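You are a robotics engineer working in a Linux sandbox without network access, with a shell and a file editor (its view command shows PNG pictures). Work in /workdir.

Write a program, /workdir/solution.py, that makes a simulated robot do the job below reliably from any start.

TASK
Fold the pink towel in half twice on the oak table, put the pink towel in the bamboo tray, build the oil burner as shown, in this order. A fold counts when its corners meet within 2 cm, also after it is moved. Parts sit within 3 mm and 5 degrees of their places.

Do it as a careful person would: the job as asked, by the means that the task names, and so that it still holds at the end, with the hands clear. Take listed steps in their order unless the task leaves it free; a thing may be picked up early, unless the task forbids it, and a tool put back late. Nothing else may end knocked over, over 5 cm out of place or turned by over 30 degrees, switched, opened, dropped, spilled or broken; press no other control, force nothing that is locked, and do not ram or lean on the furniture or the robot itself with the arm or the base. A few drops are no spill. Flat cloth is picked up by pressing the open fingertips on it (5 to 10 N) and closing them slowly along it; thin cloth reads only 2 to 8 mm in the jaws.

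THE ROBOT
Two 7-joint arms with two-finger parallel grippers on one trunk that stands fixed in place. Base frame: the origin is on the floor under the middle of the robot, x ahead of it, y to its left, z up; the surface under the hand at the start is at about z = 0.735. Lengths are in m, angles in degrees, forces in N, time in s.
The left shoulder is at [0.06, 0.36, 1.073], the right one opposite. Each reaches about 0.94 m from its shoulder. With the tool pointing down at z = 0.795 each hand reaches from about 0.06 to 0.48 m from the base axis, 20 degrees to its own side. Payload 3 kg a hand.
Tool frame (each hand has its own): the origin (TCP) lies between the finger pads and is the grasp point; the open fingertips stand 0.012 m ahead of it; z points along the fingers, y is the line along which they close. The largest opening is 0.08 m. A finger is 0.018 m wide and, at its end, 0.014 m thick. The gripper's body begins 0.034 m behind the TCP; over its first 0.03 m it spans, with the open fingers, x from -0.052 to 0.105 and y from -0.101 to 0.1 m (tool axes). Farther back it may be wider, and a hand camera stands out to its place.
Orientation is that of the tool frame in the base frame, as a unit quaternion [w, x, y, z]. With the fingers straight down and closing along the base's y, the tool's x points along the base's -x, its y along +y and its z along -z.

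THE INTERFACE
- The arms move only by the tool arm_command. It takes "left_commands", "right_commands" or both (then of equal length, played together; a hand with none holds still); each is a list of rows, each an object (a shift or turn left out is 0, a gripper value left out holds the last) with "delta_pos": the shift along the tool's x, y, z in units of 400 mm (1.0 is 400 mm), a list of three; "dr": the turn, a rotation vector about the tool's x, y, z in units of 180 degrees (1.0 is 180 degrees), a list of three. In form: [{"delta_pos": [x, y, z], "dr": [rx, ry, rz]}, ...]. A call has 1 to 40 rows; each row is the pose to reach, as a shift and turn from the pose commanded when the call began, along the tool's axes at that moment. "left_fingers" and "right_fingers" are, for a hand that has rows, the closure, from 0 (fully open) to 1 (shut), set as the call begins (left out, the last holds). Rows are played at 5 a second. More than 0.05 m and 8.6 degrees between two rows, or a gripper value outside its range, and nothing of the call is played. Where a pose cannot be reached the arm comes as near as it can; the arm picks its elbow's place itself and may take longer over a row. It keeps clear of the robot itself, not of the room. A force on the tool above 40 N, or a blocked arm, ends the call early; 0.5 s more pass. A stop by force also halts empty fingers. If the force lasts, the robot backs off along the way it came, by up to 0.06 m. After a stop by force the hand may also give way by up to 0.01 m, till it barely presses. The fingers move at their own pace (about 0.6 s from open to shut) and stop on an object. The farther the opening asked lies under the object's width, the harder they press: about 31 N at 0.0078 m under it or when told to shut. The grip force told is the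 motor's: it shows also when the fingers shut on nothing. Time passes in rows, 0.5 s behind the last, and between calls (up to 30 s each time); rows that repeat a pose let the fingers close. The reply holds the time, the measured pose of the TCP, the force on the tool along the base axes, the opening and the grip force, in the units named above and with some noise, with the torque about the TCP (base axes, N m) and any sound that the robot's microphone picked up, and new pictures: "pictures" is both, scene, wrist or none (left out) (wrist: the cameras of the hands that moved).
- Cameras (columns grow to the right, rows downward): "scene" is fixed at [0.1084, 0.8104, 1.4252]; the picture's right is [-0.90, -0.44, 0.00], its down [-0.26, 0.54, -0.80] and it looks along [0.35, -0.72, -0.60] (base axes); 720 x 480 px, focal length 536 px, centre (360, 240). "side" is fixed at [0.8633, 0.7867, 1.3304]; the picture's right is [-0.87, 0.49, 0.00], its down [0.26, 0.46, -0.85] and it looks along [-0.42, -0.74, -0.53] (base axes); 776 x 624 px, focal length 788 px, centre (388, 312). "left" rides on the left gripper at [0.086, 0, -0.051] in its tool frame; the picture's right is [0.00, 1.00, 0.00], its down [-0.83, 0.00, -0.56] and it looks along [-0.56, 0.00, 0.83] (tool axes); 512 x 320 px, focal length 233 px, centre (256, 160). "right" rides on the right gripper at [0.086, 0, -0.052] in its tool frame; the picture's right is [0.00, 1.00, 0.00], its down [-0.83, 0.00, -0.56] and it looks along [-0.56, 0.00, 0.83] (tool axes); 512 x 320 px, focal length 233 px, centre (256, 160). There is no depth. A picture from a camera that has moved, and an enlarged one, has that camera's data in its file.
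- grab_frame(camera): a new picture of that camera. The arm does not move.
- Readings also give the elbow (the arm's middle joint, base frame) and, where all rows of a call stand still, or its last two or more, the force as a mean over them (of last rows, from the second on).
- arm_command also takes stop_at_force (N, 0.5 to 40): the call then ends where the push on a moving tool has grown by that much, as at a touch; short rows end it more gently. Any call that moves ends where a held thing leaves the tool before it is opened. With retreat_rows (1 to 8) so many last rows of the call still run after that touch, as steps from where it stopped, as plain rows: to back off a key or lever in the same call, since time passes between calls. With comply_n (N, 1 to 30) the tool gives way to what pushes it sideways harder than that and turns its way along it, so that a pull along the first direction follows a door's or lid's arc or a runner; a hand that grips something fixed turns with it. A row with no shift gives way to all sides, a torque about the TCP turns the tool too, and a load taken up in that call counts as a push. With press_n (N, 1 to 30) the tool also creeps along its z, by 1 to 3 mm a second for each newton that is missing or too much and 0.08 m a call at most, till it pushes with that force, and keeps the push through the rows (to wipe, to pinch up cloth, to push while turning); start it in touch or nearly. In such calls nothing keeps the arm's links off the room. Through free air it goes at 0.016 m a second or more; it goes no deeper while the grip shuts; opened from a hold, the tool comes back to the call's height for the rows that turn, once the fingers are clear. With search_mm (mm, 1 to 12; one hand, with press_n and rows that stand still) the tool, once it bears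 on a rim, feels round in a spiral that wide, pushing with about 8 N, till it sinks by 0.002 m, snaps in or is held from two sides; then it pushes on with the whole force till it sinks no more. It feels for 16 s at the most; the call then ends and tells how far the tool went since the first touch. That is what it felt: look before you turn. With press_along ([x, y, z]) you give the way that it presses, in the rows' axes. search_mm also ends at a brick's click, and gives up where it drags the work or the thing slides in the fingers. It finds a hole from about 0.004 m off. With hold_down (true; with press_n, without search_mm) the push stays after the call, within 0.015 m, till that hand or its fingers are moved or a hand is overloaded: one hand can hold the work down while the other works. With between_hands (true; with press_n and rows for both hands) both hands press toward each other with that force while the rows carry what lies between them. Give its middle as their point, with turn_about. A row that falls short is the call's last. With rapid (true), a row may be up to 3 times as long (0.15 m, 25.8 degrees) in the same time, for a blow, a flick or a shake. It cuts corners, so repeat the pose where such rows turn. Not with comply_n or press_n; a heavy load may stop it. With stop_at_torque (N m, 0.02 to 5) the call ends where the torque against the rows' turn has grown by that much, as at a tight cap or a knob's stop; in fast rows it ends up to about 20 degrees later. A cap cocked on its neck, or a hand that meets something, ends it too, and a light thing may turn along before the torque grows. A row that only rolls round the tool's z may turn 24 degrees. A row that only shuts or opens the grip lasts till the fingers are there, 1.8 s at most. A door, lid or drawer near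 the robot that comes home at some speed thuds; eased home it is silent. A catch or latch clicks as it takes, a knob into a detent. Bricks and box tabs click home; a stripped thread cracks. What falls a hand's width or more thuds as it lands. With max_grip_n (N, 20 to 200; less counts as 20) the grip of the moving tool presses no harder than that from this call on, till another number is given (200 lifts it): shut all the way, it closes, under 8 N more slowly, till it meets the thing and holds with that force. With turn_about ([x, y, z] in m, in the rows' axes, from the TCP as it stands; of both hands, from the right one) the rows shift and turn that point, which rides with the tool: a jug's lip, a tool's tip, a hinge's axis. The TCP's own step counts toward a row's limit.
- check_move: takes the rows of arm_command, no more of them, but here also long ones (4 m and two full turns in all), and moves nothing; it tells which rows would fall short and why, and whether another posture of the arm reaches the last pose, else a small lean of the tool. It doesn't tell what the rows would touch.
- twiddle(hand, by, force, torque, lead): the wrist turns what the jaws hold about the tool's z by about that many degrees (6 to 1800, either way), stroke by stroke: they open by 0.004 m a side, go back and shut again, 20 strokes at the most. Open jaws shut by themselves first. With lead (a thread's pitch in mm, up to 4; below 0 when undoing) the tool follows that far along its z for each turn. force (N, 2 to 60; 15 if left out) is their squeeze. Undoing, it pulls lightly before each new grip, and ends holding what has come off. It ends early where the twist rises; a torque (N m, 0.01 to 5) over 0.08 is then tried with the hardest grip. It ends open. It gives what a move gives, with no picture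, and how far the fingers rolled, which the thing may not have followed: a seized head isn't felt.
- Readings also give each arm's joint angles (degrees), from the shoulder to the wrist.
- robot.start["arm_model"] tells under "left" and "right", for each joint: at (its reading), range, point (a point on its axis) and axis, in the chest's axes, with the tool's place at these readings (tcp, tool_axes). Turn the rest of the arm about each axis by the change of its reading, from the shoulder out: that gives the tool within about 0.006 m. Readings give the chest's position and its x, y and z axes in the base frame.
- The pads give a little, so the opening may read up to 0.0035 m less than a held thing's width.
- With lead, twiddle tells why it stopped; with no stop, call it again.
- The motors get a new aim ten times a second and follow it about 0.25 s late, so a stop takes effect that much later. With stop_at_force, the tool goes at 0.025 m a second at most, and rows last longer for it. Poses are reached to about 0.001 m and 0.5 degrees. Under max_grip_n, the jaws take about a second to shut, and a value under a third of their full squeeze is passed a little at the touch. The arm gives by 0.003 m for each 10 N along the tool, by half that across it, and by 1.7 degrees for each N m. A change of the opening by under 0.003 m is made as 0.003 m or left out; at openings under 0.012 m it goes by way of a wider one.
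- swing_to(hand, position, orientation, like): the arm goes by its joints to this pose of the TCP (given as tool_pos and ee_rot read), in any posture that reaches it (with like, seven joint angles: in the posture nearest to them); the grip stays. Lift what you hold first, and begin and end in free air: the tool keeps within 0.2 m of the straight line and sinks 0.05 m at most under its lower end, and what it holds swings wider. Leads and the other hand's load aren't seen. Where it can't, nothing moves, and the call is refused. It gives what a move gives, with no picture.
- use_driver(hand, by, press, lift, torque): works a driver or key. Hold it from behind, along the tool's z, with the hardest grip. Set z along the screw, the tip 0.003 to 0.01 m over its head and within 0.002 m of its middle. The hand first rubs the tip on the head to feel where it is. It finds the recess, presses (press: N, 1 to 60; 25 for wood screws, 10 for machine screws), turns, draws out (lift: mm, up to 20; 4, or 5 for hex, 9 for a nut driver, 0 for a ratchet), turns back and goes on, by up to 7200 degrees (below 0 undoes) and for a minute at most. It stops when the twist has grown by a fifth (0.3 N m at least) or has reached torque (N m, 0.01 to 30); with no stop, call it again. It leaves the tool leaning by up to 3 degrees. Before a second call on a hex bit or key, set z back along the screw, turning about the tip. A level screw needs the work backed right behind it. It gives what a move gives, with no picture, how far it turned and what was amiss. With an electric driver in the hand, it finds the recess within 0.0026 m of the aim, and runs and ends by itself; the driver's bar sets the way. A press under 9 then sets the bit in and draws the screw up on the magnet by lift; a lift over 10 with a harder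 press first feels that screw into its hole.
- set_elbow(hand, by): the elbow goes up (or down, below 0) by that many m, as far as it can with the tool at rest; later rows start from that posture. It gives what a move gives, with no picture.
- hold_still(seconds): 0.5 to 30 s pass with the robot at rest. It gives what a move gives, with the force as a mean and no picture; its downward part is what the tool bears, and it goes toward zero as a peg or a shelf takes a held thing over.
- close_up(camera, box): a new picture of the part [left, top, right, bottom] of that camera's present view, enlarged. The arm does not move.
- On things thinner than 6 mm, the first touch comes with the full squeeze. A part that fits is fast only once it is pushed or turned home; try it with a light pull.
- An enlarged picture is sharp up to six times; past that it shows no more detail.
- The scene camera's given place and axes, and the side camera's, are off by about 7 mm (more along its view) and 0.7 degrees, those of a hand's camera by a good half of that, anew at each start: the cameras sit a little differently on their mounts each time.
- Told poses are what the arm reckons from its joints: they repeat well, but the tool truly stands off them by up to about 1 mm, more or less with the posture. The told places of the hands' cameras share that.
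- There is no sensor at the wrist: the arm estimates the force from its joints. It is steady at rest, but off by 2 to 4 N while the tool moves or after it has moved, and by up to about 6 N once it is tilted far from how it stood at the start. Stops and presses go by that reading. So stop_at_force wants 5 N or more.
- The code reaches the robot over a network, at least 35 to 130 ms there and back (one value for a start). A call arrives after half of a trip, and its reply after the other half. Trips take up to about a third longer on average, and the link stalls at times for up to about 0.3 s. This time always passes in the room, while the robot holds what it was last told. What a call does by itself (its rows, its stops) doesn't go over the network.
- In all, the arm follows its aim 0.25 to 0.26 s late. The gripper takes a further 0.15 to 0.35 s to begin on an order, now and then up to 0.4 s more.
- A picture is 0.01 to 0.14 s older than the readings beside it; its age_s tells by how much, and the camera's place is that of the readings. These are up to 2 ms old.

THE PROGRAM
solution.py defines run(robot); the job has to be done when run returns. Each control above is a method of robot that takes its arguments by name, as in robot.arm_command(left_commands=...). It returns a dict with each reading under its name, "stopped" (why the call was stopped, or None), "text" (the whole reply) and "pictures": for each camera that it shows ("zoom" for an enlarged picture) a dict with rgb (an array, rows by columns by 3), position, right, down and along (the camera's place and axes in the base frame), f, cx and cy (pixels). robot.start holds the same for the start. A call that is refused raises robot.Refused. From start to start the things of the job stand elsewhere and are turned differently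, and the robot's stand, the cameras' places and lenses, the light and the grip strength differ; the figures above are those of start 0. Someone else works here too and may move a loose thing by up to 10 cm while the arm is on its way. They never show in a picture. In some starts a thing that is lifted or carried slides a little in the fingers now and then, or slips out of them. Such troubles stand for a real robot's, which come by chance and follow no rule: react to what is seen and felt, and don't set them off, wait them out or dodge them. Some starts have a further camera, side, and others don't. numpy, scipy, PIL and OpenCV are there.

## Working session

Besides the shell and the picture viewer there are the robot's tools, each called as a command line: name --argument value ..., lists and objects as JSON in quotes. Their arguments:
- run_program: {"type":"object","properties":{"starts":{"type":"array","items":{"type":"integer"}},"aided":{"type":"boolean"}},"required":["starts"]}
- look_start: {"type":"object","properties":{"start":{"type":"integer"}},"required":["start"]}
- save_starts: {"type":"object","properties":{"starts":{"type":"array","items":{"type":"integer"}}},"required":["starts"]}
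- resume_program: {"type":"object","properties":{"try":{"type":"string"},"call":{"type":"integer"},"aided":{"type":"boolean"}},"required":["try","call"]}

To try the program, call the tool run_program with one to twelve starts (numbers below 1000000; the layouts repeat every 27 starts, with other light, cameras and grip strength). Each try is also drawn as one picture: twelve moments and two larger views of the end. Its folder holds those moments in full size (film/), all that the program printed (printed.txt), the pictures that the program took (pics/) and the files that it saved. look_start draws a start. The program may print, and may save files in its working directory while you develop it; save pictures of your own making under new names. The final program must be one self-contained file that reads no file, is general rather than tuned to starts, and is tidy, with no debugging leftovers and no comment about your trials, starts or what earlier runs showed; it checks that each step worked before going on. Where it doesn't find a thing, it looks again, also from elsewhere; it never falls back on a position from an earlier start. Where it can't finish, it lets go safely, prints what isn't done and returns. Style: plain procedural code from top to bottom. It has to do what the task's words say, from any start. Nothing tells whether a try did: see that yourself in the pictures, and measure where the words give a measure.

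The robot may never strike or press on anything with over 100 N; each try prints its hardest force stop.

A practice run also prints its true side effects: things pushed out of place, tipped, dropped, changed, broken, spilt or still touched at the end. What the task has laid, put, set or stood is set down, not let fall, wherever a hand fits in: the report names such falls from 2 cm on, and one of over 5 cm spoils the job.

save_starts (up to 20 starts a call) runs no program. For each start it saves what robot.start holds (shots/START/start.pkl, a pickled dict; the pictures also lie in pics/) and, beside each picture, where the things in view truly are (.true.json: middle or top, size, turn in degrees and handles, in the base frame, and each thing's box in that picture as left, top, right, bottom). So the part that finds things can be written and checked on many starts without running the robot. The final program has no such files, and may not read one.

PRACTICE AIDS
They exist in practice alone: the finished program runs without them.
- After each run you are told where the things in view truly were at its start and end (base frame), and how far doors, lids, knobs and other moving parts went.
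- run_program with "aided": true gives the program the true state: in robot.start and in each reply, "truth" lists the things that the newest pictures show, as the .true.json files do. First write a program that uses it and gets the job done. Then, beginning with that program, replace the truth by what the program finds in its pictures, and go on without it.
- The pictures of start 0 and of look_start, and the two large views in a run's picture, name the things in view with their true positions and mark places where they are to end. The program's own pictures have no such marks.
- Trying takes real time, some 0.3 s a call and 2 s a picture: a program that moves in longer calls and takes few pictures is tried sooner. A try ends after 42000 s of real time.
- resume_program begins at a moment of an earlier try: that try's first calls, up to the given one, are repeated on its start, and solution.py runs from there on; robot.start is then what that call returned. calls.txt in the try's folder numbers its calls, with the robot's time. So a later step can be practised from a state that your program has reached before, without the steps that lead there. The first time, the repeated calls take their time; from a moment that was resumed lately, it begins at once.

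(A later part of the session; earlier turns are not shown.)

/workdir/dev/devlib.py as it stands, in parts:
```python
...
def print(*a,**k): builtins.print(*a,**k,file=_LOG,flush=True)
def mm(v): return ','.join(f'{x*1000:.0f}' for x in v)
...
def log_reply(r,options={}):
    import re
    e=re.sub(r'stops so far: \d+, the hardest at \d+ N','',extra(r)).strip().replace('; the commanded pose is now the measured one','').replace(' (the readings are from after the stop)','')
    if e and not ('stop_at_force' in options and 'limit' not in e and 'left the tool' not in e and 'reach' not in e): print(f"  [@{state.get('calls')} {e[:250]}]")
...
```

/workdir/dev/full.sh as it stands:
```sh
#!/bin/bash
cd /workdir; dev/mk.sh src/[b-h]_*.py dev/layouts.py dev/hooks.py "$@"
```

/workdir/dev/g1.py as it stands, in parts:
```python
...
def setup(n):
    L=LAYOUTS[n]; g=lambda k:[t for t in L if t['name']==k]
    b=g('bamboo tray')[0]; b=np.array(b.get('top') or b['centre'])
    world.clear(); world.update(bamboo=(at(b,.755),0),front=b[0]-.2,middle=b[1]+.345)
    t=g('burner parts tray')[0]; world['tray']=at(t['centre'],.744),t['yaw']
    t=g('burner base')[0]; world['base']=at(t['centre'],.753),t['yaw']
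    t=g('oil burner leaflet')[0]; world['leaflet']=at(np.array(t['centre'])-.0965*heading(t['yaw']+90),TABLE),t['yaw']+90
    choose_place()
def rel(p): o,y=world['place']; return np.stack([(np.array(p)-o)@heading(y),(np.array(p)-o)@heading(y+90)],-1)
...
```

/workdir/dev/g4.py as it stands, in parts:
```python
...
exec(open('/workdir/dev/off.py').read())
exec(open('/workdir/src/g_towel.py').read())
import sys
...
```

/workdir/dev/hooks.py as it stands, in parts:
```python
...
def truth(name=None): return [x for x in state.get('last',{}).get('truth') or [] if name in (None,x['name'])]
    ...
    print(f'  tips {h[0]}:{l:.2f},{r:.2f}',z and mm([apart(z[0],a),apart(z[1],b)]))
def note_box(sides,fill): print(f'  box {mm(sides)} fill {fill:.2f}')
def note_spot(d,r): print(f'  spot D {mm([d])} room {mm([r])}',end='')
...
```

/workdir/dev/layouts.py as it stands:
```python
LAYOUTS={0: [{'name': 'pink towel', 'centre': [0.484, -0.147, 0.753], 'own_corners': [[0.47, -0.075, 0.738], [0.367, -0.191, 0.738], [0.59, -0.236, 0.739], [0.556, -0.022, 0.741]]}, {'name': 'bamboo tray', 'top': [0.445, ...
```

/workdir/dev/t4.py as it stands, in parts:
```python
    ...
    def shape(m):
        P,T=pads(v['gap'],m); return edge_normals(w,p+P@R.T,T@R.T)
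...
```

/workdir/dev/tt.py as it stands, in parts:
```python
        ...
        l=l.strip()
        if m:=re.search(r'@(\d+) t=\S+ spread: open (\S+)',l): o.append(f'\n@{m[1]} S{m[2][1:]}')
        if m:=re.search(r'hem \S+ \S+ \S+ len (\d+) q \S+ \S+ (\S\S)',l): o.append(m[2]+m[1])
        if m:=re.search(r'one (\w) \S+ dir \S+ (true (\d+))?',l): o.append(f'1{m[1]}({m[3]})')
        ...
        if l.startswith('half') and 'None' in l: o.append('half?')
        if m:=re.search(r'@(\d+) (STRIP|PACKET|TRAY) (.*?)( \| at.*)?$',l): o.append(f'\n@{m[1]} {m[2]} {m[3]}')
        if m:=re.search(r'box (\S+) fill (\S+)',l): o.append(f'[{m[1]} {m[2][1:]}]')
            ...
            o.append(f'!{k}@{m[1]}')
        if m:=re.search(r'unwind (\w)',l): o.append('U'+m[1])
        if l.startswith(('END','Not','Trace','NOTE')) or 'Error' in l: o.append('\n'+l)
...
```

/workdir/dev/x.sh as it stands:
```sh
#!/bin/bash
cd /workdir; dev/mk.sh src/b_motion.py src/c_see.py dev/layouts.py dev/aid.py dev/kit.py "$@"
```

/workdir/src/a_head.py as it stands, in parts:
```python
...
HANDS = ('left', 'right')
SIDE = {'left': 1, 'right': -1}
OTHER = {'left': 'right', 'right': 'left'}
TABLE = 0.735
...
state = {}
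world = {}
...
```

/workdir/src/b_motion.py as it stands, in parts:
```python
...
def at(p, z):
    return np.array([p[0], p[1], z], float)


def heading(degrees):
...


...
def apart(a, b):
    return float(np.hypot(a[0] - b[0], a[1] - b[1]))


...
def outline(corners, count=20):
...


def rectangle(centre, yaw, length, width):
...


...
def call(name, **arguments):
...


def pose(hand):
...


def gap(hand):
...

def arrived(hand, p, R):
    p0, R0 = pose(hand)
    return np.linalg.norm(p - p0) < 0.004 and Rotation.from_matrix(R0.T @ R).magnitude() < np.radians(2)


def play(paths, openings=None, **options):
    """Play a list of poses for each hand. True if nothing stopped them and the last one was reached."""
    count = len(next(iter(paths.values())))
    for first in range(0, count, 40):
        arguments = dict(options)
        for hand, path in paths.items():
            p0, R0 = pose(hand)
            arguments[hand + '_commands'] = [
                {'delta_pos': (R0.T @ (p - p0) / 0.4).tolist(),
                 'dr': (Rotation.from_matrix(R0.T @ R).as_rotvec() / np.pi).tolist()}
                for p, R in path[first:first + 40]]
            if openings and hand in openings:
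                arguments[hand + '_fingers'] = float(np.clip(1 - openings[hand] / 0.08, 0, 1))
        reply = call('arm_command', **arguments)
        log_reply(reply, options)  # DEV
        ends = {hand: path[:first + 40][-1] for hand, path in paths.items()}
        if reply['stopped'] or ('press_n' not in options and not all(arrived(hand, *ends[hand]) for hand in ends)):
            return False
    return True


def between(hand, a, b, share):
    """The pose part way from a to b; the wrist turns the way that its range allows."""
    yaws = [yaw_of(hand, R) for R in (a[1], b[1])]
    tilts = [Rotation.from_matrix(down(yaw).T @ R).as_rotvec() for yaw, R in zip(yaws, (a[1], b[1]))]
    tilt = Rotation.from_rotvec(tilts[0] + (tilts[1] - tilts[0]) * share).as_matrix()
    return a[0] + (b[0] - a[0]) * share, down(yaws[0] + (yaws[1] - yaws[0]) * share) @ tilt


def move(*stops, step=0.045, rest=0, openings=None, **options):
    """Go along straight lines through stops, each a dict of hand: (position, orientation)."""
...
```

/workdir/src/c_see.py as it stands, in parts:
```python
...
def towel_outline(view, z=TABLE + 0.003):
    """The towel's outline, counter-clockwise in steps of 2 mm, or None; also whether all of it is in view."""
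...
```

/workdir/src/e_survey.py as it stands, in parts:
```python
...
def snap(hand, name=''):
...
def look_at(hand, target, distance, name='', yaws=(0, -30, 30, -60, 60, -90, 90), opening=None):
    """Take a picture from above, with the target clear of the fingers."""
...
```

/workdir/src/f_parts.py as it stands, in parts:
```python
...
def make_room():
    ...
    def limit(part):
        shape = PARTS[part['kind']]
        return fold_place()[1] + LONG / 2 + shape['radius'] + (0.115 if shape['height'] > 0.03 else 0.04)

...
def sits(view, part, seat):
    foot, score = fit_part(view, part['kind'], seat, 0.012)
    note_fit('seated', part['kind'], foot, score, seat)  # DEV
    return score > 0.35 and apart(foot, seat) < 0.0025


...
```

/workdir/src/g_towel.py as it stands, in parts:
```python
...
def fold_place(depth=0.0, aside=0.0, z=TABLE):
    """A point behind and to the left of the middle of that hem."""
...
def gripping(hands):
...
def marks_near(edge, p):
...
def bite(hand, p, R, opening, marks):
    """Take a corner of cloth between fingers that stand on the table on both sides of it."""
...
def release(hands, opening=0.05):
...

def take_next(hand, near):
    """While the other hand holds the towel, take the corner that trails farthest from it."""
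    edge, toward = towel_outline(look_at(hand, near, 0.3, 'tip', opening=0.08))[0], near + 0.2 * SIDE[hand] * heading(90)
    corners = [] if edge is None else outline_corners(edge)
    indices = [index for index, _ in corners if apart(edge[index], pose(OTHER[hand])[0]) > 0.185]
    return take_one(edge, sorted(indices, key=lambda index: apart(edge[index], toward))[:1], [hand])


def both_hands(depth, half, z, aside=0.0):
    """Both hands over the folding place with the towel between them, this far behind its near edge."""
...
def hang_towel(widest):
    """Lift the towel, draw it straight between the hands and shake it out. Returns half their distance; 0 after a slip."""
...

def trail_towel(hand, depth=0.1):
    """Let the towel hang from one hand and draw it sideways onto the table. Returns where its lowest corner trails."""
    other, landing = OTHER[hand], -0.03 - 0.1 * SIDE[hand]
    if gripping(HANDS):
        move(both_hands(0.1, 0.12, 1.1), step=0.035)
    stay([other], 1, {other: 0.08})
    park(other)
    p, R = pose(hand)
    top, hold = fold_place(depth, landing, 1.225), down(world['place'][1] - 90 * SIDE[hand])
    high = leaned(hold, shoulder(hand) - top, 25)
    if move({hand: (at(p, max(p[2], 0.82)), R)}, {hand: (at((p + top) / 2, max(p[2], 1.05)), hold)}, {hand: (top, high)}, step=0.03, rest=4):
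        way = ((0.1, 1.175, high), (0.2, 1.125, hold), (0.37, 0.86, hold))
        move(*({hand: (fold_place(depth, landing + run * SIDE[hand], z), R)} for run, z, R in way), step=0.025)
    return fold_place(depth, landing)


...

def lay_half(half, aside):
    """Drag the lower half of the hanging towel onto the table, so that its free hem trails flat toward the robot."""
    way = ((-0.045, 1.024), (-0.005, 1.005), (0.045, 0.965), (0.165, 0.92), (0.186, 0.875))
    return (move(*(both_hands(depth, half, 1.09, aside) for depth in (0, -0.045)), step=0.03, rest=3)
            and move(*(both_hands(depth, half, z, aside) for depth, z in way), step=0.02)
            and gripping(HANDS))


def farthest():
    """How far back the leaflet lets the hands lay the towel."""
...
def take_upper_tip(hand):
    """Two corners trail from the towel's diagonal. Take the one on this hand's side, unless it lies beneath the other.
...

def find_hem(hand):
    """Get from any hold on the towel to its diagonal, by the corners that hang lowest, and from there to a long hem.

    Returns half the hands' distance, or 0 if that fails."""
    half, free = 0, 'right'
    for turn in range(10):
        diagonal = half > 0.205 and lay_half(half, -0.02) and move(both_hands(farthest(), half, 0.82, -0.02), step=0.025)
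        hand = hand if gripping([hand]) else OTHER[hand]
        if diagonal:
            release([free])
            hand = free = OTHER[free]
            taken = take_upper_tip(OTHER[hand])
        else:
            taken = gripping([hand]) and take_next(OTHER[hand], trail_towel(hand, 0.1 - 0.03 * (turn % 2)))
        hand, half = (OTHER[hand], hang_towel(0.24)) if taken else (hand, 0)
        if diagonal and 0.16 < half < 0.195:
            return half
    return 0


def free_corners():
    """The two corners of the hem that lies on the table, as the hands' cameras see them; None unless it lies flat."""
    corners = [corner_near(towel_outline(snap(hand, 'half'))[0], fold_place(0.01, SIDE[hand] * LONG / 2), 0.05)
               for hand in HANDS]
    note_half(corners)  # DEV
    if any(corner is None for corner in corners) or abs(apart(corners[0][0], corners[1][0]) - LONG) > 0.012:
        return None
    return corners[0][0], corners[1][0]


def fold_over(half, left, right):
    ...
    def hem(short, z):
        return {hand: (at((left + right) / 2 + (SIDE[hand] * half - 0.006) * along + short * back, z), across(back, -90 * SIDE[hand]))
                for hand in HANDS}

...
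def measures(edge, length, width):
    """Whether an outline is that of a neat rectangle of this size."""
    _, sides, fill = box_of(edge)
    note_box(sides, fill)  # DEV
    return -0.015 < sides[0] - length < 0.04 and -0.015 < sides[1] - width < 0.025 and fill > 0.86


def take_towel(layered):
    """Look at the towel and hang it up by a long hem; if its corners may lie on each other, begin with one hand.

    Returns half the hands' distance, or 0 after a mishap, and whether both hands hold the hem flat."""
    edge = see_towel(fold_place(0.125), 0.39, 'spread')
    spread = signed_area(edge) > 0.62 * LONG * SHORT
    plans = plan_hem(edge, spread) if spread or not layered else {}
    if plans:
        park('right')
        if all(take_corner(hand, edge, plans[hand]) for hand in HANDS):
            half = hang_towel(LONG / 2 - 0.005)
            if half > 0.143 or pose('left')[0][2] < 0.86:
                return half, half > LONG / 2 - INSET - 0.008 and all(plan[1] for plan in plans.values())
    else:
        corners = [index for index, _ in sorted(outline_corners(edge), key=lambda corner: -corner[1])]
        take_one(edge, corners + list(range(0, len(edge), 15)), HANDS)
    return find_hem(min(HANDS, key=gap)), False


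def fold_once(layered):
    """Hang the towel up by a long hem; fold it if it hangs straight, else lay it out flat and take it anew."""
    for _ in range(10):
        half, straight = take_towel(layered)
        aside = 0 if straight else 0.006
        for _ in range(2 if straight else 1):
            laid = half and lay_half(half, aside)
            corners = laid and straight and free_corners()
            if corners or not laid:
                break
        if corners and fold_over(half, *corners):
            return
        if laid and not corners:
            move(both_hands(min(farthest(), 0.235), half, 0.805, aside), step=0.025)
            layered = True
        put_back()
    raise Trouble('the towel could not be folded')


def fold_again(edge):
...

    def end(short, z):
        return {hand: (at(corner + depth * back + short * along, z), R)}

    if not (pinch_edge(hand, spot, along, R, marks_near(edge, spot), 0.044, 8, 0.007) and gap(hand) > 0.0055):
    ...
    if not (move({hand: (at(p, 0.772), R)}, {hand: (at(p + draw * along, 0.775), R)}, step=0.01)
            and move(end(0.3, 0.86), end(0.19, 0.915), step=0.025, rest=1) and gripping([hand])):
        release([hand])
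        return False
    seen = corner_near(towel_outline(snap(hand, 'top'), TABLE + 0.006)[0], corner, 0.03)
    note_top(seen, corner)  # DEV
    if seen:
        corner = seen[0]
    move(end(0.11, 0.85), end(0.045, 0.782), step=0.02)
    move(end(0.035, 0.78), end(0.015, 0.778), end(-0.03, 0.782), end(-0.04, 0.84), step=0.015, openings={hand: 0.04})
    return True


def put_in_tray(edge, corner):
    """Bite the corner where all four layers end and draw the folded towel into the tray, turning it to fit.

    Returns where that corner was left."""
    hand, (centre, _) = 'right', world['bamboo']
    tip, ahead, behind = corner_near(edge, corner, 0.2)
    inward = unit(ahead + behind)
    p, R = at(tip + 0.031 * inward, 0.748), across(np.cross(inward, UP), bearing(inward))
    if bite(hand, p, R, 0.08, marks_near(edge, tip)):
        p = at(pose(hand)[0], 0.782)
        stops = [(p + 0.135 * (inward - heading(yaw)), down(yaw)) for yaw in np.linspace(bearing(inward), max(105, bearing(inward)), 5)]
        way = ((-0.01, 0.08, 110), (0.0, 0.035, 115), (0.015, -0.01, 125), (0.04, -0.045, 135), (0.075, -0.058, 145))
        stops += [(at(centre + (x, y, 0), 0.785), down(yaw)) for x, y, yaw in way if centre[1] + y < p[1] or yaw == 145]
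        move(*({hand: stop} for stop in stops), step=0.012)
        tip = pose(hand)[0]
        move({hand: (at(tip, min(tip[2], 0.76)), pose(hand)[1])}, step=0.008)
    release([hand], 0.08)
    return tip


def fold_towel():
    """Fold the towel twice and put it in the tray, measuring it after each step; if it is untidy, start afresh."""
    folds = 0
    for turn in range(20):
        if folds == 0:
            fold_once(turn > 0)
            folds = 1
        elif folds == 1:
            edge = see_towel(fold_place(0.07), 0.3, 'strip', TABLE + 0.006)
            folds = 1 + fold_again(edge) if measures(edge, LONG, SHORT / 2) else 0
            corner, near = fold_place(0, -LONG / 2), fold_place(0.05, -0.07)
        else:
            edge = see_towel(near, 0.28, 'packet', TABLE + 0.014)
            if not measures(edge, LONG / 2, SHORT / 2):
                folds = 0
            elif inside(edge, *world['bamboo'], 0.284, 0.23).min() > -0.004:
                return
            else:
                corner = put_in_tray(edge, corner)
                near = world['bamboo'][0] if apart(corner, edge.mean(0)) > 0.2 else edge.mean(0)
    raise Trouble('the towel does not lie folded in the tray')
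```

View /workdir/tmp/a.png

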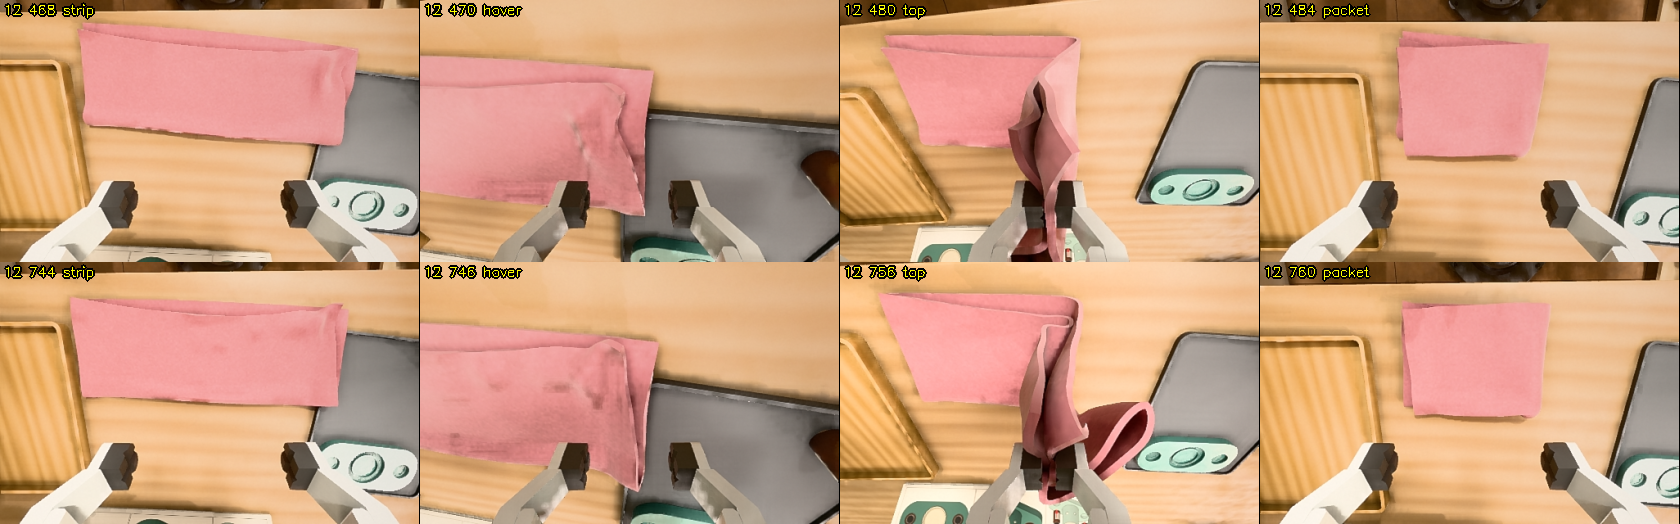

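```bash
cd /workdir && cat > dev/g7.py <<'EOF'
src=open('/workdir/dev/g1.py').read().split("if __name__")[0]; exec(src)
for n in sorted(LAYOUTS):
    try: setup(n)
    except IndexError: print(n,[t['name'] for t in LAYOUTS[n] if 'tray' in t['name'] or 'leaf' in t['name'] or 'base' in t['name']],end=' | '); continue
    o=rel(outline(rectangle(*world['tray'],.27,.22),100))
    f=lambda d:(f'{o[o[:,0]<d][:,1].min()*1000:.0f}' if (o[:,0]<d).any() else '-')
    if o[o[:,0]<.17][:,1].min(initial=1)<.26: print(n,'min depth',mm([o[o[:,1]<.26][:,0].min()]),'aside at depth<60,90,160:',f(.06),f(.09),f(.16))
EOF
python3 dev/g7.py; python3 - <<'EOF'
exec(open('/workdir/dev/layouts.py').read())
for n in(3,13,22): print(n,[(t['name'],t.get('centre'),t.get('yaw')) for t in LAYOUTS[n] if 'tray' in t['name']])
EOF
```

```text
0 min depth 85 aside at depth<60,90,160: - 220 209
1 min depth -7 aside at depth<60,90,160: 228 227 224
2 min depth 57 aside at depth<60,90,160: 227 226 223
3 ['bamboo tray', 'burner base', 'burner parts tray'] | 4 min depth 58 aside at depth<60,90,160: 227 216 192
5 min depth 83 aside at depth<60,90,160: - 156 138
6 min depth 120 aside at depth<60,90,160: - 351 141
7 min depth -7 aside at depth<60,90,160: 228 227 224
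8 min depth 55 aside at depth<60,90,160: 224 220 212
9 min depth 102 aside at depth<60,90,160: - - 127
10 min depth 55 aside at depth<60,90,160: 230 230 230
11 min depth 64 aside at depth<60,90,160: - 230 220
12 min depth 67 aside at depth<60,90,160: - 162 153
13 ['bamboo tray', 'burner base', 'burner parts tray'] | 14 min depth 58 aside at depth<60,90,160: 245 122 122
15 min depth 76 aside at depth<60,90,160: - 231 197
17 min depth 57 aside at depth<60,90,160: 227 226 223
18 min depth -21 aside at depth<60,90,160: 204 199 189
19 min depth 135 aside at depth<60,90,160: - - 253
20 min depth 134 aside at depth<60,90,160: - - 237
21 min depth 39 aside at depth<60,90,160: 224 220 212
22 ['bamboo tray', 'burner base', 'burner parts tray'] | 23 min depth 57 aside at depth<60,90,160: 227 226 223
24 min depth -10 aside at depth<60,90,160: 224 221 212
25 min depth 126 aside at depth<60,90,160: - 270 251
26 min depth 127 aside at depth<60,90,160: - - 204
3 [('bamboo tray', None, -90.0), ('burner parts tray', [0.708, 0.247, 0.739], -99.0)]
13 [('bamboo tray', None, -90.0), ('burner parts tray', [0.651, 0.257, 0.739], -87.0)]
22 [('bamboo tray', None, -90.0), ('burner parts tray', [0.651, 0.197, 0.739], -86.0)]
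```

```bash
cd /workdir && sed -n '/@795 one/,/@815/p' runs/057_start12/log.txt | cut -c1-300; sed -n 802,808p runs/057_start12/calls.txt | tr '\n' ';'; grep -h "F40\|force on" runs/057_start14/log.txt | cut -c1-200
```

```text
  @795 one r 16,-189 dir 48 true 2
  r shift -2,-1 (0.6) @802 bite gap 5.0 z 751
  [@806 left hand out of reach, approached as far as the arm can: row 10 (row 10: the arm would meet the other arm; short by 0.009 m and 1.0 degrees) the left forearm leant on something, up to 10 N]
  [@807 the left forearm leant on something, up to 10 N]
  unwind l [129, -74, -72, 91, -73, 107, 45]     to l [10, 12, -3, 97, 1, 71, 7]
  [@809 left hand out of reach, approached as far as the arm can: row 8 (row 8: the arm would meet the other arm; short by 0.037 m and 2.0 degrees) the left forearm leant on something, up to 12 N]
  @810 one l 4,-179 dir 50 true 247
  [@812 left hand out of reach, approached as far as the arm can: row 2 (row 2: the arm would meet the other arm; short by 0.019 m and 8.0 degrees) the left forearm leant on something, up to 12 N]
  [@813 left hand out of reach, approached as far as the arm can: row 1 (row 1: the arm would meet the other arm; short by 0.041 m and 0.0 degrees) the left forearm leant on something, up to 8 N]
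  unwind l [-21, 95, 108, 87, -80, 116, 63]     to l [9, 12, -2, 97, 0, 71, 7]
  [@815 left hand out of reach, approached as far as the arm can: row 8 (row 8: the arm would meet the other arm; short by 0.024 m and 5.0 degrees)]
802 1737.1 s arm_command;803 1737.9 s arm_command;804 1739.1 s arm_command;805 1744.3 s arm_command;806 1749.5 s arm_command;807 1752.5 s arm_command;808 1756.7 s swing_to;  l shift -0,0 (0.7)   [@949 stopped in row 1 (left hand): the force on the tool passed its limit at 60 N]
```

```bash
cd /workdir && python3 - <<'EOF'
s=open('src/b_motion.py').read()
a=s.index('def arrived('); b=s.index('def between(')
s=s[:a]+'''def miss(goals):
    """How far the hands are from their goals, in units of 4 mm and 2 degrees."""
    return max(max(np.linalg.norm(p - pose(hand)[0]) / 0.004, np.degrees(Rotation.from_matrix(R.T @ pose(hand)[1]).magnitude()) / 2)
               for hand, (p, R) in goals.items())


def send(paths, openings, options):
    """One arm command. True if nothing stopped it."""
    arguments = dict(options)
    for hand, path in paths.items():
        p0, R0 = pose(hand)
        arguments[hand + '_commands'] = [{'delta_pos': (R0.T @ (p - p0) / 0.4).tolist(),
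                                          'dr': (Rotation.from_matrix(R0.T @ R).as_rotvec() / np.pi).tolist()} for p, R in path]
        if openings and hand in openings:
            arguments[hand + '_fingers'] = float(np.clip(1 - openings[hand] / 0.08, 0, 1))
    reply = call('arm_command', **arguments)
    log_reply(reply, options)  # DEV
    return not reply['stopped']


def play(paths, openings=None, **options):
    """Play a list of poses for each hand. True if nothing stopped them and the last one was reached."""
    for first in range(0, len(next(iter(paths.values()))), 40):
        ends = {hand: path[:first + 40][-1] for hand, path in paths.items()}
        if not send({hand: path[first:first + 40] for hand, path in paths.items()}, openings, options):
            return False
        if 'press_n' not in options and miss(ends) > 1:
            note_miss(ends)  # DEV
            # Rows count from the commanded pose, which lies off the measured one while the hand presses on something.
            if miss(ends) > 4 or not send({hand: [end] for hand, end in ends.items()}, None, {}) or miss(ends) > 1:
                return False
    return True


'''+s[b:]
open('src/b_motion.py','w').write(s)

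s=open('src/g_towel.py').read()
s=s.replace('''    if move({hand: (at(p, max(p[2], 0.82)), R)}, {hand: (at((p + top) / 2, max(p[2], 1.05)), hold)}, {hand: (top, high)}, step=0.03, rest=4):
        way = ((0.1, 1.175, high), (0.2, 1.125, hold), (0.37, 0.86, hold))
        move(*({hand: (fold_place(depth, landing + run * SIDE[hand], z), R)} for run, z, R in way), step=0.025)
    return fold_place(depth, landing)
''','''    move({hand: (at(p, max(p[2], 0.82)), R)}, {hand: (at((p + top) / 2, max(p[2], 1.05)), hold)}, {hand: (top, high)}, step=0.03, rest=4)
    way = ((0.1, 1.175, high), (0.2, 1.125, hold), (0.37, 0.86, hold))
    return move(*({hand: (fold_place(depth, landing + run * SIDE[hand], z), R)} for run, z, R in way), step=0.025) and gripping([hand])
''')
s=s.replace('''def trail_towel(hand, depth=0.1):
    """Let the towel hang from one hand and draw it sideways onto the table. Returns where its lowest corner trails."""
    other, landing = OTHER[hand], -0.03 - 0.1 * SIDE[hand]''','''def trail_towel(hand):
    """Let the towel hang from one hand and draw it sideways onto the table, so that its lowest corner trails."""
    other, depth, landing = OTHER[hand], 0.09, -0.03 - 0.1 * SIDE[hand]''')
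s=s.replace('''def take_next(hand, near):
    """While the other hand holds the towel, take the corner that trails farthest from it."""
    edge, toward = towel_outline(look_at(hand, near, 0.3, 'tip', opening=0.08))[0], near + 0.2 * SIDE[hand] * heading(90)
''','''def take_next(hand):
    """While the other hand holds the towel, take the corner that trails farthest from it."""
    edge = towel_outline(look_at(hand, fold_place(0.09, 0.1 * SIDE[hand] - 0.03), 0.3, 'tip', opening=0.08))[0]
''')
s=s.replace("key=lambda index: apart(edge[index], toward))[:1], [hand])","key=lambda index: -SIDE[hand] * edge[index, 1])[:1], [hand])")
a=s.index('def find_hem('); b=s.index('def free_corners():')
s=s[:a]+'''def find_hem(hand, free):
    """Get from any hold on the towel to its diagonal, by the corners that hang lowest, and from there to a long hem.

    free is the hand that first lets go of the diagonal. Returns half the hands' distance, or 0 if that fails."""
    half = 0
    for _ in range(8):
        diagonal = half > 0.205 and lay_half(half, -0.02) and move(both_hands(farthest(), half, 0.82, -0.02), step=0.025)
        hand = hand if gripping([hand]) else OTHER[hand]
        if diagonal:
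            release([free])
            hand = free = OTHER[free]
            taken = take_upper_tip(OTHER[hand])
        else:
            taken = gripping([hand]) and trail_towel(hand) and take_next(OTHER[hand])
            if not taken:
                break
        hand, half = (OTHER[hand], hang_towel(0.24)) if taken else (hand, 0)
        if diagonal and 0.16 < half < 0.195:
            return half
    return 0


'''+s[b:]
s=s.replace('''    return find_hem(min(HANDS, key=gap)), False
''','''    hand = min(HANDS, key=gap)
    return find_hem(hand, 'left' if np.prod((pose(hand)[0] - edge.mean(0))[:2]) > 0 else 'right'), False
''')
s=s.replace('''def lay_half(half, aside):''','''def lay_half(half, aside, nearer=0.0):''')
s=s.replace("both_hands(depth, half, 1.09, aside)","both_hands(depth - nearer, half, 1.09, aside)").replace("both_hands(depth, half, z, aside) for","both_hands(depth - nearer, half, z, aside) for")
s=s.replace('''        aside = 0 if straight else 0.006
        for _ in range(2 if straight else 1):
            laid = half and lay_half(half, aside)''','''        aside, nearer = (0, 0) if straight else (0.006, 0.012)
        for _ in range(2 if straight else 1):
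            laid = half and lay_half(half, aside, nearer)''')
s=s.replace("min(farthest(), 0.235), half, 0.805, aside)","min(farthest(), 0.23), half, 0.805, aside)")
s=s.replace("(SIDE[hand] * half - 0.006) * along","(SIDE[hand] * half - 0.008) * along")
s=s.replace('''        return False
    move(hem(0.022, 0.77)''','''        return False
    note_before(1)  # DEV
    move(hem(0.022, 0.77)''')
s=s.replace('''    def end(short, z):
        return {hand: (at(corner + depth * back + short * along, z), R)}
''','''    def end(short, z, nearer=0.004):
        return {hand: (at(corner + (depth - nearer) * back + short * along, z), R)}
''')
s=s.replace('''    move(end(0.11, 0.85), end(0.045, 0.782), step=0.02)
''','''    move(end(0.11, 0.85, 0.025), end(0.05, 0.784, 0.025), step=0.02)
    move(end(0.045, 0.782), step=0.008)
    note_before(2)  # DEV
''')
s=s.replace("    if bite(hand, p, R, 0.08, marks_near(edge, tip)):","    if bite(hand, p, R, 0.08, marks_near(edge, tip)) and gap(hand) > least:")
s=s.replace("def put_in_tray(edge, corner):","def put_in_tray(edge, corner, depth, least):").replace("tip + 0.031 * inward","tip + depth * inward")
s=s.replace("corner = put_in_tray(edge, corner)","corner = put_in_tray(edge, corner, *bites[tries % len(bites)])\n                tries += 1")
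s=s.replace('''    folds = 0
    for turn in range(20):''','''    folds, bites = 0, ((0.031, 0.009), (0.026, 0.009), (0.029, 0.007))
    for turn in range(20):''').replace('''            folds = 1
        elif''','''            folds, tries = 1, 0
        elif''')
s=s.replace("-0.015 < sides[0] - length < 0.04 and -0.015 < sides[1] - width < 0.025","-0.015 < sides[0] - length < 0.014 + 0.06 * length and -0.015 < sides[1] - width < 0.024")
open('src/g_towel.py','w').write(s)

s=open('src/f_parts.py').read()
s=s.replace("(0.115 if shape['height'] > 0.03 else 0.04)","(0.145 if shape['height'] > 0.03 else 0.04)")
s=s.replace("return score > 0.35 and apart(foot, seat) < 0.0025","return score > 0.3 and apart(foot, seat) < 0.003")
open('src/f_parts.py','w').write(s)

h=open('dev/hooks.py').read()
h=h.replace("def note_box(","""def note_miss(ends): print(f"  @{state['calls']} MISS {miss(ends):.1f}",*(mm(pose(h)[0]-e[0]) for h,e in ends.items()))
def note_before(k):
    for h in HANDS[k-1:]: snap(h,'before%d'%k)
    t=truth('pink towel')
    if t:
        c=np.array(t[0]['own_corners']); q=np.array([rel(p) for p in c])
        if k==1:
            l=np.argsort(c[:,1]); o=sorted(l[:2],key=lambda k:c[k,2])+sorted(l[2:],key=lambda k:-c[k,2])
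            print(f"@{state['calls']} BEFORE L {mm(q[o[2]]-q[o[3]])},{mm([c[o[2],2]-TABLE])} R {mm(q[o[1]]-q[o[0]])},{mm([c[o[1],2]-TABLE])}")
        else:
            o=state['roles']; print(f"@{state['calls']} BEFORE",*(f'{mm(q[j]-q[o[0]])},{mm([c[j,2]-TABLE])}' for j in o[1:]),'hand',mm(np.array(rel(pose('right')[0]))-q[o[0]]))
def note_box(""")
open('dev/hooks.py','w').write(h)
t=open('dev/tt.py').read()
t=t.replace("(STRIP|PACKET|TRAY) (.*?)","(STRIP|PACKET|TRAY|BEFORE) (.*?)").replace("        if m:=re.search(r'unwind","        if m:=re.search(r'MISS (\\S+)',l): o.append('m'+m[1])\n        if m:=re.search(r'spot D (\\d+) room (\\S+)',l): o.append(f'D{m[1]}/{m[2]}')\n        if m:=re.search(r'(\\w+) seat off (\\S+) q (\\S+)( true: tilt (\\S+) foot (\\S+) r (\\d+))?',l): o.append(f'{m[1][:4]}:{m[2]}/{m[3][1:]}'+(f'({m[5]},{m[6][2:]},{m[7]})' if m[4] else ''))\n        if m:=re.search(r'(pre|at) (\\w+) q (\\S+) err (\\S+)',l): o.append(f'{m[1]}-{m[2][:4]}{m[3][1:]}/{m[4]}')\n        if m:=re.search(r'unwind")
t=t.replace("o.append(f'\\n@{m[1]} {m[2]} {m[3]}')","o.append(f\"{'' if m[2]=='BEFORE' else chr(10)}@{m[1]} {m[2][:3]} {m[3]}\")")
open('dev/tt.py','w').write(t)
EOF
dev/full.sh
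```

```text
(no output)
```

run_program --starts '[2,3,4,5,6,13]' --aided true

```text
start 2: the program ran to its end; ended at 516 s after 297 calls; force stops 2, the hardest at 40 N; side effects: none; picture: runs/058_start2/film.png
truly, at the start (base frame, m): pink towel middle [0.55, -0.074, 0.754], its own corners [[0.551, -0.006, 0.738], [0.428, -0.101, 0.738], [0.634, -0.185, 0.74], [0.641, 0.035, 0.741]], 34% lying open; oak table top [0.685, -0.09, 0.735], turned -90.0 degrees; bamboo tray top [0.545, -0.435, 0.74], turned -90.0 degrees; burner base middle [0.613, 0.245, 0.746], turned -90.0 degrees; unlit tealight middle [0.49, 0.094, 0.743], turned -142.0 degrees; burner chimney middle [0.748, 0.223, 0.769], turned -14.0 degrees; oil dish middle [0.482, 0.295, 0.749], turned 95.0 degrees; geranium oil bottle middle [0.432, 0.41, 0.765], turned -139.0 degrees; geranium oil bottle middle [0.462, 0.034, 0.765], turned 160.0 degrees; burner parts tray middle [0.535, 0.255, 0.739], turned -90.0 degrees; bamboo tray middle [0.545, -0.435, 0.745], turned -90.0 degrees; oil burner leaflet middle [0.824, -0.043, 0.868], turned -93.0 degrees
truly, at the end (base frame, m): pink towel middle [0.565, -0.426, 0.752], its own corners [[0.632, -0.531, 0.75], [0.636, -0.507, 0.743], [0.642, -0.503, 0.747], [0.641, -0.53, 0.745]], 28% lying open; oak table top [0.685, -0.09, 0.735], turned -90.0 degrees; bamboo tray top [0.545, -0.435, 0.74], turned -90.0 degrees; burner base middle [0.611, 0.245, 0.746], turned -90.0 degrees; unlit tealight middle [0.612, 0.245, 0.755], turned 149.0 degrees; burner chimney middle [0.612, 0.245, 0.781], turned -14.0 degrees; oil dish middle [0.482, 0.295, 0.749], turned 95.0 degrees; geranium oil bottle middle [0.432,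 0.41, 0.765], turned -139.0 degrees; geranium oil bottle middle [0.528, 0.387, 0.765], turned 160.0 degrees; bamboo tray middle [0.545, -0.435, 0.745], turned -90.0 degrees; burner parts tray middle [0.535, 0.255, 0.739], turned -90.0 degrees
truly, parts that move: foot soak pump slides from 0 (shut) to 13 (open) mm: -0 at the start, -0 to -0 on the way, -0 at the end

start 3: the program ran to its end; ended at 437 s after 247 calls; force stops 0; side effects: none; picture: runs/058_start3/film.png
truly, at the start (base frame, m): pink towel middle [0.664, -0.053, 0.754], its own corners [[0.632, 0.008, 0.738], [0.572, -0.136, 0.738], [0.796, -0.106, 0.739], [0.701, 0.097, 0.739]], 34% lying open; oak table top [0.785, -0.04, 0.735], turned -90.0 degrees; bamboo tray top [0.645, -0.385, 0.74], turned -90.0 degrees; burner base middle [0.774, 0.249, 0.746], turned -126.0 degrees; unlit tealight middle [0.62, 0.436, 0.743], turned 129.0 degrees; burner chimney middle [0.631, 0.248, 0.773], turned -55.0 degrees; oil dish middle [0.561, 0.133, 0.746], turned 68.0 degrees; geranium oil bottle middle [0.709, 0.485, 0.765], turned -51.0 degrees; geranium oil bottle middle [0.524, 0.521, 0.765], turned -18.0 degrees; burner parts tray middle [0.708, 0.247, 0.739], turned -99.0 degrees; bamboo tray middle [0.645, -0.385, 0.745], turned -90.0 degrees; till cash key middle [0.359, 0.687, 1.074], slid to -0.0 (shut 0.0, open 0.002)
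truly, at the end (base frame, m): pink towel middle [0.666, -0.372, 0.757], its own corners [[0.741, -0.458, 0.759], [0.742, -0.441, 0.743], [0.746, -0.46, 0.743], [0.758, -0.466, 0.747]], 25% lying open; oak table top [0.785, -0.04, 0.735], turned -90.0 degrees; bamboo tray top [0.645, -0.385, 0.74], turned -90.0 degrees; burner base middle [0.776, 0.251, 0.746], turned -126.0 degrees; unlit tealight middle [0.775, 0.251, 0.755], turned -165.0 degrees; burner chimney middle [0.776, 0.251, 0.781], turned -55.0 degrees; oil dish middle [0.775, 0.252, 0.818], turned 157.0 degrees; geranium oil bottle middle [0.811, 0.3, 0.777], turned -121.0 degrees; geranium oil bottle middle [0.741, 0.202, 0.777], turned -140.0 degrees; till cash key middle [0.359, 0.687, 1.074], slid to -0.0 (shut 0.0, open 0.002); bamboo tray middle [0.645, -0.385, 0.745], turned -90.0 degrees; till cash drawer middle [0.24, 0.735, 0.956], slid to 0.0 (shut 0.0, open 0.3)
truly, parts that move: till cash key slides from 0 (shut) to 2 (open) mm: -0 at the start, -0 to -0 on the way, -0 at the end; till cash drawer slides from 0 (shut) to 300 (open) mm: 0 at the start, 0 to 0 on the way, 0 at the end

start 4: the program ran to its end; ended at 441 s after 237 calls; force stops 0; side effects: none; picture: runs/058_start4/film.png
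truly, at the start (base frame, m): pink towel middle [0.657, -0.123, 0.755], its own corners [[0.631, -0.052, 0.738], [0.549, -0.187, 0.738], [0.779, -0.203, 0.738], [0.672, -0.001, 0.738]], 33% lying open; oak table top [0.785, -0.09, 0.735], turned -90.0 degrees; bamboo tray top [0.645, -0.435, 0.74], turned -90.0 degrees; burner base middle [0.746, 0.174, 0.746], turned -109.0 degrees; unlit tealight middle [0.474, 0.316, 0.743], turned 81.0 degrees; burner chimney middle [0.673, 0.268, 0.773], turned -109.0 degrees; oil dish middle [0.705, 0.341, 0.746], turned 90.0 degrees; geranium oil bottle middle [0.476, 0.393, 0.765], turned 169.0 degrees; geranium oil bottle middle [0.472, 0.01, 0.765], turned 13.0 degrees; bamboo tray middle [0.645, -0.435, 0.745], turned -90.0 degrees; burner parts tray middle [0.676, 0.209, 0.739], turned -109.0 degrees; oil burner leaflet middle [0.984, -0.098, 0.868], turned -86.0 degrees
truly, at the end (base frame, m): pink towel middle [0.655, -0.429, 0.755], its own corners [[0.739, -0.512, 0.75], [0.74, -0.504, 0.746], [0.731, -0.495, 0.743], [0.734, -0.517, 0.768]], 25% lying open; oak table top [0.785, -0.09, 0.735], turned -90.0 degrees; bamboo tray top [0.645, -0.435, 0.74], turned -90.0 degrees; burner base middle [0.744, 0.178, 0.746], turned -111.0 degrees; unlit tealight middle [0.745, 0.177, 0.755], turned 2.0 degrees; burner chimney middle [0.744, 0.178, 0.781], turned -110.0 degrees; oil dish middle [0.745, 0.178, 0.818], turned 65.0 degrees; geranium oil bottle middle [0.723, 0.122, 0.777], turned 126.0 degrees; geranium oil bottle middle [0.766, 0.233, 0.777], turned -37.0 degrees; bamboo tray middle [0.645, -0.435, 0.745], turned -90.0 degrees; day cream jar middle [0.499, -0.872, 1.077], turned -179.0 degrees; day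 cream jar middle [0.407, -0.874, 1.077], turned -61.0 degrees; face scrub tube middle [0.714, -0.862, 1.125], turned -179.0 degrees
truly, parts that move: till cash drawer slides from 0 (shut) to 300 (open) mm: 0 at the start, 0 to 0 on the way, 0 at the end

start 5: the program ran to its end; ended at 1037 s after 544 calls; force stops 0; side effects: none; picture: runs/058_start5/film.png
truly, at the start (base frame, m): pink towel middle [0.576, -0.082, 0.755], its own corners [[0.574, -0.012, 0.738], [0.458, -0.119, 0.738], [0.675, -0.184, 0.74], [0.64, 0.035, 0.738]], 32% lying open; oak table top [0.685, -0.09, 0.735], turned -90.0 degrees; bamboo tray top [0.545, -0.435, 0.74], turned -90.0 degrees; burner base middle [0.663, 0.135, 0.746], turned -102.0 degrees; unlit tealight middle [0.378, 0.168, 0.743], turned -67.0 degrees; burner chimney middle [0.425, 0.45, 0.769], turned -5.0 degrees; oil dish middle [0.643, 0.396, 0.745], turned 69.0 degrees; geranium oil bottle middle [0.588, 0.144, 0.769], turned 2.0 degrees; geranium oil bottle middle [0.46, 0.334, 0.765], turned -103.0 degrees; burner parts tray middle [0.589, 0.161, 0.739], turned -102.0 degrees; bamboo tray middle [0.545, -0.435, 0.745], turned -90.0 degrees; oil burner leaflet middle [0.888, 0.007, 0.868], turned -91.0 degrees
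truly, at the end (base frame, m): pink towel middle [0.552, -0.423, 0.758], its own corners [[0.625, -0.487, 0.743], [0.589, -0.486, 0.743], [0.479, -0.44, 0.743], [0.637, -0.518, 0.743]], 25% lying open; oak table top [0.685, -0.09, 0.735], turned -90.0 degrees; bamboo tray top [0.511, -0.443, 0.74], turned -95.0 degrees; burner base middle [0.661, 0.131, 0.746], turned -99.0 degrees; unlit tealight middle [0.661, 0.131, 0.755], turned -7.0 degrees; burner chimney middle [0.662, 0.131, 0.781], turned 15.0 degrees; oil dish middle [0.662, 0.13, 0.818], turned 77.0 degrees; geranium oil bottle middle [0.671, 0.19, 0.777], turned -37.0 degrees; geranium oil bottle middle [0.651, 0.072, 0.777], turned -143.0 degrees; till cash key middle [0.259, 0.637, 1.074], slid to -0.0 (shut 0.0, open 0.002); till void key middle [0.259, 0.706, 1.096], slid to -0.0 (shut 0.0, open 0.002); bamboo tray middle [0.511, -0.443, 0.745], turned -95.0 degrees; face scrub tube middle [0.614, -0.862, 1.125], turned -179.0 degrees; face scrub tube middle [0.697, -0.86, 1.125], turned -179.0 degrees
truly, parts that move: till cash key slides from 0 (shut) to 2 (open) mm: -0 at the start, -0 to -0 on the way, -0 at the end; till void key slides from 0 (shut) to 2 (open) mm: -0 at the start, -0 to -0 on the way, -0 at the end; till cash drawer slides from 0 (shut) to 300 (open) mm: 0 at the start, 0 to 0 on the way, 0 at the end

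start 6: the program ran to its end; ended at 684 s after 369 calls; force stops 1, the hardest at 40 N; side effects: none; picture: runs/058_start6/film.png
truly, at the start (base frame, m): pink towel middle [0.595, -0.125, 0.754], its own corners [[0.572, -0.054, 0.738], [0.486, -0.184, 0.738], [0.714, -0.206, 0.738], [0.634, 0.004, 0.738]], 33% lying open; oak table top [0.685, -0.09, 0.735], turned -90.0 degrees; bamboo tray top [0.545, -0.435, 0.74], turned -90.0 degrees; burner base middle [0.668, 0.208, 0.746], turned -69.0 degrees; unlit tealight middle [0.445, 0.474, 0.743], turned -9.0 degrees; burner chimney middle [0.559, 0.435, 0.769], turned 165.0 degrees; oil dish middle [0.372, 0.291, 0.745], turned -23.0 degrees; geranium oil bottle middle [0.581, 0.1, 0.769], turned 156.0 degrees; geranium oil bottle middle [0.388, 0.117, 0.765], turned 4.0 degrees; burner parts tray middle [0.591, 0.189, 0.739], turned -69.0 degrees; bamboo tray middle [0.545, -0.435, 0.745], turned -90.0 degrees; oil burner leaflet middle [0.893, -0.097, 0.868], turned -97.0 degrees
truly, at the end (base frame, m): pink towel middle [0.559, -0.427, 0.752], its own corners [[0.631, -0.514, 0.76], [0.632, -0.507, 0.743], [0.647, -0.505, 0.747], [0.642, -0.527, 0.748]], 28% lying open; oak table top [0.685, -0.09, 0.735], turned -90.0 degrees; bamboo tray top [0.545, -0.435, 0.74], turned -90.0 degrees; burner base middle [0.666, 0.206, 0.746], turned -68.0 degrees; unlit tealight middle [0.665, 0.206, 0.755], turned -18.0 degrees; burner chimney middle [0.666, 0.206, 0.781], turned 165.0 degrees; oil dish middle [0.667, 0.206, 0.818], turned -3.0 degrees; geranium oil bottle middle [0.688, 0.151, 0.777], turned 147.0 degrees; geranium oil bottle middle [0.643, 0.262, 0.777], turned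 4.0 degrees; bamboo tray middle [0.545, -0.435, 0.745], turned -90.0 degrees; face scrub tube middle [0.614, -0.862, 1.125], turned -179.0 degrees; day cream jar middle [0.399, -0.872, 1.077], turned -179.0 degrees; face scrub tube middle [0.697, -0.86, 1.125], turned -179.0 degrees
truly, parts that move: till cash drawer slides from 0 (shut) to 300 (open) mm: 0 at the start, 0 to 0 on the way, 0 at the end

start 13: the program ran to its end; ended at 482 s after 255 calls; force stops 0; side effects: none; picture: runs/058_start13/film.png
truly, at the start (base frame, m): pink towel middle [0.66, -0.145, 0.753], its own corners [[0.641, -0.077, 0.738], [0.547, -0.199, 0.738], [0.773, -0.227, 0.739], [0.696, -0.009, 0.738]], 35% lying open; oak table top [0.785, -0.09, 0.735], turned -90.0 degrees; bamboo tray top [0.645, -0.435, 0.74], turned -90.0 degrees; burner base middle [0.729, 0.251, 0.746], turned -87.0 degrees; unlit tealight middle [0.527, 0.056, 0.743], turned -152.0 degrees; burner chimney middle [0.715, 0.432, 0.769], turned -150.0 degrees; oil dish middle [0.466, 0.2, 0.745], turned 27.0 degrees; geranium oil bottle middle [0.552, 0.298, 0.769], turned 139.0 degrees; geranium oil bottle middle [0.478, 0.28, 0.765], turned 111.0 degrees; burner parts tray middle [0.651, 0.257, 0.739], turned -87.0 degrees; bamboo tray middle [0.645, -0.435, 0.745], turned -90.0 degrees
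truly, at the end (base frame, m): pink towel middle [0.664, -0.423, 0.752], its own corners [[0.744, -0.518, 0.756], [0.744, -0.496, 0.743], [0.742, -0.495, 0.749], [0.752, -0.515, 0.747]], 28% lying open; oak table top [0.785, -0.09, 0.735], turned -90.0 degrees; bamboo tray top [0.645, -0.435, 0.74], turned -90.0 degrees; burner base middle [0.731, 0.256, 0.746], turned -97.0 degrees; unlit tealight middle [0.731, 0.256, 0.755], turned -142.0 degrees; burner chimney middle [0.731, 0.256, 0.781], turned -150.0 degrees; oil dish middle [0.73, 0.256, 0.818], turned 136.0 degrees; geranium oil bottle middle [0.723, 0.196, 0.777], turned 99.0 degrees; geranium oil bottle middle [0.738, 0.315, 0.777], turned 71.0 degrees; bamboo tray middle [0.645, -0.435, 0.745], turned -90.0 degrees; till cash drawer middle [0.24, 0.685, 0.956], slid to 0.0 (shut 0.0, open 0.3); burner parts tray middle [0.651, 0.257, 0.739], turned -87.0 degrees
truly, parts that move: till cash drawer slides from 0 (shut) to 300 (open) mm: 0 at the start, 0 to 0 on the way, 0 at the end
```

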